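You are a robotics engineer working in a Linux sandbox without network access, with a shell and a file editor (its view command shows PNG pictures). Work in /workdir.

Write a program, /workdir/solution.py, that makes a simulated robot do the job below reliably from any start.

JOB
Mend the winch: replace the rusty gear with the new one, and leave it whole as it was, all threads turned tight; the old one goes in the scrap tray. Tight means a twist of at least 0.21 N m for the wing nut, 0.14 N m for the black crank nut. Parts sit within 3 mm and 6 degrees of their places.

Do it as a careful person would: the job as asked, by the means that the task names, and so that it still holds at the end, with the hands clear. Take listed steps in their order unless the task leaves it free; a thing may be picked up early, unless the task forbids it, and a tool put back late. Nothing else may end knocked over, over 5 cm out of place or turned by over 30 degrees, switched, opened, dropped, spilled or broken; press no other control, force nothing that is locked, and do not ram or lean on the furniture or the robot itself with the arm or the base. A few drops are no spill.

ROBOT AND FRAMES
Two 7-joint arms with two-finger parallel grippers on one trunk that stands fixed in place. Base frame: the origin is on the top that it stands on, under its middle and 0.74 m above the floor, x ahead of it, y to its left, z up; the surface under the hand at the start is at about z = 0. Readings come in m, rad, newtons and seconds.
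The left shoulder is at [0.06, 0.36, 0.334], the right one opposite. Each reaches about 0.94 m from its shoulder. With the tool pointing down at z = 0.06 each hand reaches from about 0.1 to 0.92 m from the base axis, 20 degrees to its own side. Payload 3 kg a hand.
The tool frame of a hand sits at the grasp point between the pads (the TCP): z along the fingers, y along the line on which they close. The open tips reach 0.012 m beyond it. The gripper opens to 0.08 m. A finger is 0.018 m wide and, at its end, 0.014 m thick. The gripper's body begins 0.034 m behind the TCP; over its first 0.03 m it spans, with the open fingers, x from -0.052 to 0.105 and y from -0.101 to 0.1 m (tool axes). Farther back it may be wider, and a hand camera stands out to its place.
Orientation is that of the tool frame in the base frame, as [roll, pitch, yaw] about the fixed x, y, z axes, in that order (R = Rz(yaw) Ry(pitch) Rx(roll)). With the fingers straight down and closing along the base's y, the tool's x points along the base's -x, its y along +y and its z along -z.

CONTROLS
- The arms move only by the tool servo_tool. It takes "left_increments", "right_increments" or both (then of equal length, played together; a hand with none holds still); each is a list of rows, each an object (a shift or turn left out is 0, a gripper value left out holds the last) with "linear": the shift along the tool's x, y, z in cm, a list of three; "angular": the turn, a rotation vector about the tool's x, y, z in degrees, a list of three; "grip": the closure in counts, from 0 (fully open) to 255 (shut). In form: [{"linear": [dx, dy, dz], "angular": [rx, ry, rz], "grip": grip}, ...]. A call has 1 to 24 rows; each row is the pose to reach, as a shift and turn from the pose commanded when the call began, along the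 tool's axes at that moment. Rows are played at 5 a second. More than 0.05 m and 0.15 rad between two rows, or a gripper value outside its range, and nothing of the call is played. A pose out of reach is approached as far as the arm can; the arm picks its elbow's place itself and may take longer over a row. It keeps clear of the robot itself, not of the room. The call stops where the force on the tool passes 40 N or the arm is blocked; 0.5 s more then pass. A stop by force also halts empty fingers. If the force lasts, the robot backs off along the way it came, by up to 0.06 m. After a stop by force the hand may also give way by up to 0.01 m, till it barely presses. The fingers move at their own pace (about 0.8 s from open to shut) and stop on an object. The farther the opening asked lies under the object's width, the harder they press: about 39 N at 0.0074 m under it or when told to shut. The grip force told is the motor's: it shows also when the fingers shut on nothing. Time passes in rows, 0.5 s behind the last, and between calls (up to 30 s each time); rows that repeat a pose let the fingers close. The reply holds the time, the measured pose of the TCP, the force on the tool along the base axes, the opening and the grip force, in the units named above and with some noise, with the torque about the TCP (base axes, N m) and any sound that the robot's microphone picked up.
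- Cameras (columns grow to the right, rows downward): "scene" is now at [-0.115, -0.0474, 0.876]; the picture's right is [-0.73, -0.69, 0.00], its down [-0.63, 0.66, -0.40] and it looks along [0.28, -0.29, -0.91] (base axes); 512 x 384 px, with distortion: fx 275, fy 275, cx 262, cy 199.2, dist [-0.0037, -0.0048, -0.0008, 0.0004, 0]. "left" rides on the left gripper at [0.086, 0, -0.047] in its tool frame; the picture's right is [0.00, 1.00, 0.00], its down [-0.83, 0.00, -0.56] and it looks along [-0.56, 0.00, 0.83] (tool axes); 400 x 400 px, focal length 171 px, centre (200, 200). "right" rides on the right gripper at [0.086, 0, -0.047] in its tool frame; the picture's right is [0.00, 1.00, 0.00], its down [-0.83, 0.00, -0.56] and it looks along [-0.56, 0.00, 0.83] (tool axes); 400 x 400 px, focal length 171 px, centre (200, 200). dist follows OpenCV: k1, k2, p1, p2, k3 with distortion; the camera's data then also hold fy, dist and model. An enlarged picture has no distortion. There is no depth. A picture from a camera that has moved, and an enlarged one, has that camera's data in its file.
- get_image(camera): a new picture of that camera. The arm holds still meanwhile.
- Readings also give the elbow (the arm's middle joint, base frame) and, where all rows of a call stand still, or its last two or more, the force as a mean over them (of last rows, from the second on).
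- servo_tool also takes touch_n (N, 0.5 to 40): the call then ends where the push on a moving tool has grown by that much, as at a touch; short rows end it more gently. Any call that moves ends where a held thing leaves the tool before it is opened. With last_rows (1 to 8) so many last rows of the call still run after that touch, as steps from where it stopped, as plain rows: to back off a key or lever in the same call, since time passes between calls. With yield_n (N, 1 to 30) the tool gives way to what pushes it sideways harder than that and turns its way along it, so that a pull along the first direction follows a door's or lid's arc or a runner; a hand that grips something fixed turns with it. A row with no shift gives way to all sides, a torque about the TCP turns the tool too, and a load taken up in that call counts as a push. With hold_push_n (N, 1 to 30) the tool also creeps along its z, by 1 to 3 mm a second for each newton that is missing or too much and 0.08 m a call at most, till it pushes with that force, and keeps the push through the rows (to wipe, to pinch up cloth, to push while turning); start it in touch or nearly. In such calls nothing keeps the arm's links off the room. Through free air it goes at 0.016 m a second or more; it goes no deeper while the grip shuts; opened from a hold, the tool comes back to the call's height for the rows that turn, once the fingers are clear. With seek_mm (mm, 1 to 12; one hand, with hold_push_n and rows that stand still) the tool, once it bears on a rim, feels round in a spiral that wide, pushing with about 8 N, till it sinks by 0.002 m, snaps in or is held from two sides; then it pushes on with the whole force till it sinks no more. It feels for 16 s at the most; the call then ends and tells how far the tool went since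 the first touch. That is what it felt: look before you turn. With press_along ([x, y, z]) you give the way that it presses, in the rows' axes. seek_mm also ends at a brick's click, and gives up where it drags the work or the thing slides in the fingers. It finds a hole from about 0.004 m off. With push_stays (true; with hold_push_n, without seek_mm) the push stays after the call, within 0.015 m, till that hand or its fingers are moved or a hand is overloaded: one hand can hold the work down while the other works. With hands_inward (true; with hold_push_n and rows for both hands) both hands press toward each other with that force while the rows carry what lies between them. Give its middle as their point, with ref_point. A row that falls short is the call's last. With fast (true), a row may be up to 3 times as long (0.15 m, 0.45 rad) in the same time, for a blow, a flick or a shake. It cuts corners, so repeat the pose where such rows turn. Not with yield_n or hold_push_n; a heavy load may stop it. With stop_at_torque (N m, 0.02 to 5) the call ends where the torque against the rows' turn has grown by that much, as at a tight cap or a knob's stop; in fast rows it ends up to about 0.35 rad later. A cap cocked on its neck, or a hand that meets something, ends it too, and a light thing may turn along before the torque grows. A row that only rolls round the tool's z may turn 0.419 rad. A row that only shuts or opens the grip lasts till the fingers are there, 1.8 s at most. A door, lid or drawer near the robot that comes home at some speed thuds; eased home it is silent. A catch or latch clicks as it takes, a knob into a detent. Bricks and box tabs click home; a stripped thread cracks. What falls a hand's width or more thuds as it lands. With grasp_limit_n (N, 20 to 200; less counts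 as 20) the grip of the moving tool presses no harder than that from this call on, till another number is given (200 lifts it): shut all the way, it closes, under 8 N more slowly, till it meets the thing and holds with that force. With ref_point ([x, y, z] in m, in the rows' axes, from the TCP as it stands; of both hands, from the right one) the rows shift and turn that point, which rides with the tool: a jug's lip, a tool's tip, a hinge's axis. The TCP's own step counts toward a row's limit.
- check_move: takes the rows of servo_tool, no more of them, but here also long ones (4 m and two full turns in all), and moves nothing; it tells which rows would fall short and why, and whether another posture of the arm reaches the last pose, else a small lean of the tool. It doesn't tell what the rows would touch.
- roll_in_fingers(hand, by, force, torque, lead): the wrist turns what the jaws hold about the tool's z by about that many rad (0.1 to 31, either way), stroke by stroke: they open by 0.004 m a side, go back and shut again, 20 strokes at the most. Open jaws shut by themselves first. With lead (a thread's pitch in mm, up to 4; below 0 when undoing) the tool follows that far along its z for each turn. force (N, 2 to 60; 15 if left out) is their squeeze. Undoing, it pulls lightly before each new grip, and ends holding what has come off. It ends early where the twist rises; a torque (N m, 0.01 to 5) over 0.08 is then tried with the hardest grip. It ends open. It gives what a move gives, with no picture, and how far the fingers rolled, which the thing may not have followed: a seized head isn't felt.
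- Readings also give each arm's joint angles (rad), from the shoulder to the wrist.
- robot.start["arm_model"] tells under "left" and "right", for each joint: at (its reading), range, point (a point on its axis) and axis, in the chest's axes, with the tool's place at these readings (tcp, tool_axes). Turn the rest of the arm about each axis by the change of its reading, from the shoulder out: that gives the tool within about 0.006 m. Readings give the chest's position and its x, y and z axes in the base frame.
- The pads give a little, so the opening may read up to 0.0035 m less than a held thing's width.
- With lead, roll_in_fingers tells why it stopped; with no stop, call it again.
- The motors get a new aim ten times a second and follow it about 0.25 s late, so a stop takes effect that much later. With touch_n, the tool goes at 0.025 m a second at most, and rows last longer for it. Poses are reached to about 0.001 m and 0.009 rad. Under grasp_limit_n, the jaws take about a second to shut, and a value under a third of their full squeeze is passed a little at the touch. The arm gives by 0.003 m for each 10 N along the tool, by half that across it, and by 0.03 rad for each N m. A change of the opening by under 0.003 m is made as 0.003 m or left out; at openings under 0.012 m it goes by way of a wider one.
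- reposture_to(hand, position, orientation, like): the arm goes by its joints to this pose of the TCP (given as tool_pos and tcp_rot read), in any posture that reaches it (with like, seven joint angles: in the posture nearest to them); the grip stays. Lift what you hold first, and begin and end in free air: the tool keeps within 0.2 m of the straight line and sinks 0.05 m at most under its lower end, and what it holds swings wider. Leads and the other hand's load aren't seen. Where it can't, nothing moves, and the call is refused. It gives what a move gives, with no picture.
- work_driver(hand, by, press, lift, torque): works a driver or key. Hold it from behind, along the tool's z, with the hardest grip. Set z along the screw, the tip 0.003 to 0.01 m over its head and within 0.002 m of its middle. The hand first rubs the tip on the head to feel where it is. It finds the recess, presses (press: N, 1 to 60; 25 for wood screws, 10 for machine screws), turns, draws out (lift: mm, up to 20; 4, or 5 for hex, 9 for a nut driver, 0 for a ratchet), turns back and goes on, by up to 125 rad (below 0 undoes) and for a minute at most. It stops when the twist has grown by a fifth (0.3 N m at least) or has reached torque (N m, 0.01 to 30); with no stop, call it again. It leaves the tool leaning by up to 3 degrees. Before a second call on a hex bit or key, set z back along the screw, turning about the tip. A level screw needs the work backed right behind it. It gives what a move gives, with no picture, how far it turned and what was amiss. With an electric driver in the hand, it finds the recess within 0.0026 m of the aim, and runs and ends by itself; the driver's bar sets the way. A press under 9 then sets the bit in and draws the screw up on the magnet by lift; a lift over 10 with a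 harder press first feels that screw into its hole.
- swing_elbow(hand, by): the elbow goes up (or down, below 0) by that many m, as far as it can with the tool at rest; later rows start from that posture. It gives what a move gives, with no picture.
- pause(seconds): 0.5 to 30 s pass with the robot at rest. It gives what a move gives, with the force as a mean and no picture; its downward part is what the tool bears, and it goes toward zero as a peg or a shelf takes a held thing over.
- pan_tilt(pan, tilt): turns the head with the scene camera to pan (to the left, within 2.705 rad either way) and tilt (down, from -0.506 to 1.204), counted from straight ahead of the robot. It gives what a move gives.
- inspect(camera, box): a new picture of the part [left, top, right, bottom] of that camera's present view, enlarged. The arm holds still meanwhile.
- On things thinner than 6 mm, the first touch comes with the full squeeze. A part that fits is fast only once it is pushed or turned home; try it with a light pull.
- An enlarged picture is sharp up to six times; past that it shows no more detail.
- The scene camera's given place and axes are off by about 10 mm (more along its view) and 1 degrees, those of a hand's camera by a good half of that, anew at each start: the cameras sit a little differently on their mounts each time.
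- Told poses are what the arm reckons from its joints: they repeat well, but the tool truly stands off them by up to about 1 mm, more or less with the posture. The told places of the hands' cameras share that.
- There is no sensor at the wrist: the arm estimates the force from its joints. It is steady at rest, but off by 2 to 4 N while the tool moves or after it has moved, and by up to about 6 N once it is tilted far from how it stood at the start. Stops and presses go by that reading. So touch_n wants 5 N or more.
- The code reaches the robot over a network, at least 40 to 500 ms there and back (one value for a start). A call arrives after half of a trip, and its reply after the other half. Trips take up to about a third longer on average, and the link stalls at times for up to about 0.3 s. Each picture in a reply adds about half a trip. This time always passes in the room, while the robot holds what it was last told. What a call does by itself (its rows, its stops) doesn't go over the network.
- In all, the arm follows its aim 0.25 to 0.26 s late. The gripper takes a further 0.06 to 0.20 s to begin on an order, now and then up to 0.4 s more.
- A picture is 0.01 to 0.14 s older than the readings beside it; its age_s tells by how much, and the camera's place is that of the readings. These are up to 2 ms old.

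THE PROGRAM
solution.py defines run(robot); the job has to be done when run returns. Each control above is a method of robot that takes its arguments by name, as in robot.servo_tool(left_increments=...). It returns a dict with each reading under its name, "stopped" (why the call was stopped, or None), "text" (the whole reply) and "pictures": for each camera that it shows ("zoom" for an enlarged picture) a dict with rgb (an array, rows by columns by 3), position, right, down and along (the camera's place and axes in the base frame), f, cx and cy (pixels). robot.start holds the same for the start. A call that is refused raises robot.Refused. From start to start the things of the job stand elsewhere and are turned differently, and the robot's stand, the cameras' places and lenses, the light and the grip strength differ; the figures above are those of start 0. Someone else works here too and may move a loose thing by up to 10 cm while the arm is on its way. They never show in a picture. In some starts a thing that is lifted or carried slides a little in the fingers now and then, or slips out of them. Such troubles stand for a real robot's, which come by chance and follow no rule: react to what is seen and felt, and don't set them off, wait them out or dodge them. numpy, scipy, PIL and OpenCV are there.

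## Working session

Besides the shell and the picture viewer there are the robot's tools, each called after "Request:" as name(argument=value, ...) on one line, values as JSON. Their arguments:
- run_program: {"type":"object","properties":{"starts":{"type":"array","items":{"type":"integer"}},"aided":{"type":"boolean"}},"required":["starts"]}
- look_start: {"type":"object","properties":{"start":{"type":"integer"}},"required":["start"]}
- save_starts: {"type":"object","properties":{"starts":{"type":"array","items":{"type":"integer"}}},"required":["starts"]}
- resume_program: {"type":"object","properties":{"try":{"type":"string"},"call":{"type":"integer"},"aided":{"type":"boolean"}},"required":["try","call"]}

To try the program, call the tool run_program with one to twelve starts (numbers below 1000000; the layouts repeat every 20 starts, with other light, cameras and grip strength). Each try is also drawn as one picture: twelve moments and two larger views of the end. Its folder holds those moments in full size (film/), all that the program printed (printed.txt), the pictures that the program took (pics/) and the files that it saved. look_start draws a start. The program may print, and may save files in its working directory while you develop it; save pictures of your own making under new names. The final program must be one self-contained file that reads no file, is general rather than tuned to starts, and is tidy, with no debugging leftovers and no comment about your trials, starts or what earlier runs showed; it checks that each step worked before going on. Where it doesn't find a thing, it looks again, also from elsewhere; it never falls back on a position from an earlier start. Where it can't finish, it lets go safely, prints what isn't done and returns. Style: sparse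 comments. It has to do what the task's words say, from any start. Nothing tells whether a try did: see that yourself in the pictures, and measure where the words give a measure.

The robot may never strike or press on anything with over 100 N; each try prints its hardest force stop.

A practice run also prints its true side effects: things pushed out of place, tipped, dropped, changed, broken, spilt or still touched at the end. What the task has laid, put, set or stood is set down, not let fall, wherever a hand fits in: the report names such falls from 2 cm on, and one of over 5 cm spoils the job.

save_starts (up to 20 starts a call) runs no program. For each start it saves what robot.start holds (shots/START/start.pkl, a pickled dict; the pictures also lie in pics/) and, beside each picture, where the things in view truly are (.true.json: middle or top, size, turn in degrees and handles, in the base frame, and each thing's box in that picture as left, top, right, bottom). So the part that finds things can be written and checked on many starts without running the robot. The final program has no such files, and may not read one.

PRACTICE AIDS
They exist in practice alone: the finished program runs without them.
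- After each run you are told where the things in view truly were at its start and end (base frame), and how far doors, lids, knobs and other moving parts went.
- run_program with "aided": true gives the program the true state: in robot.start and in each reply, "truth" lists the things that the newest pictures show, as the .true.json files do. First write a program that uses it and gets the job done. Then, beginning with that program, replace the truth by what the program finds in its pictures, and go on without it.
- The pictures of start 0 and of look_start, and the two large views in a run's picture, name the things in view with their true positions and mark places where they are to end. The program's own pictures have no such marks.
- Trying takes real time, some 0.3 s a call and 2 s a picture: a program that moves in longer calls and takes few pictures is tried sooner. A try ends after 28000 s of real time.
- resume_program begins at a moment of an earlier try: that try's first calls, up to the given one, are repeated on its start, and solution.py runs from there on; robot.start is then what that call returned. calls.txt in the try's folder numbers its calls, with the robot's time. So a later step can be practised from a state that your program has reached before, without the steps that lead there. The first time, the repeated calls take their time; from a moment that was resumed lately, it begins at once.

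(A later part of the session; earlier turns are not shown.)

View /tmp/m.png

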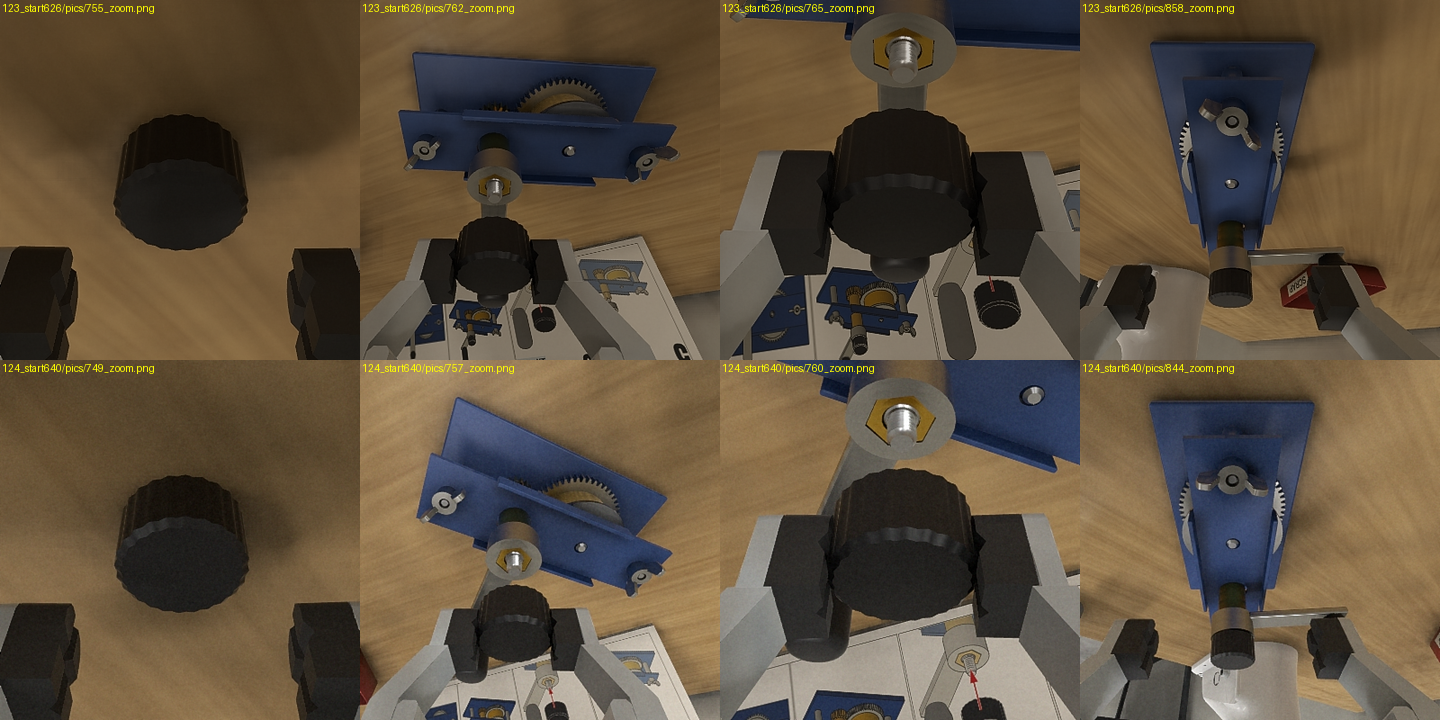

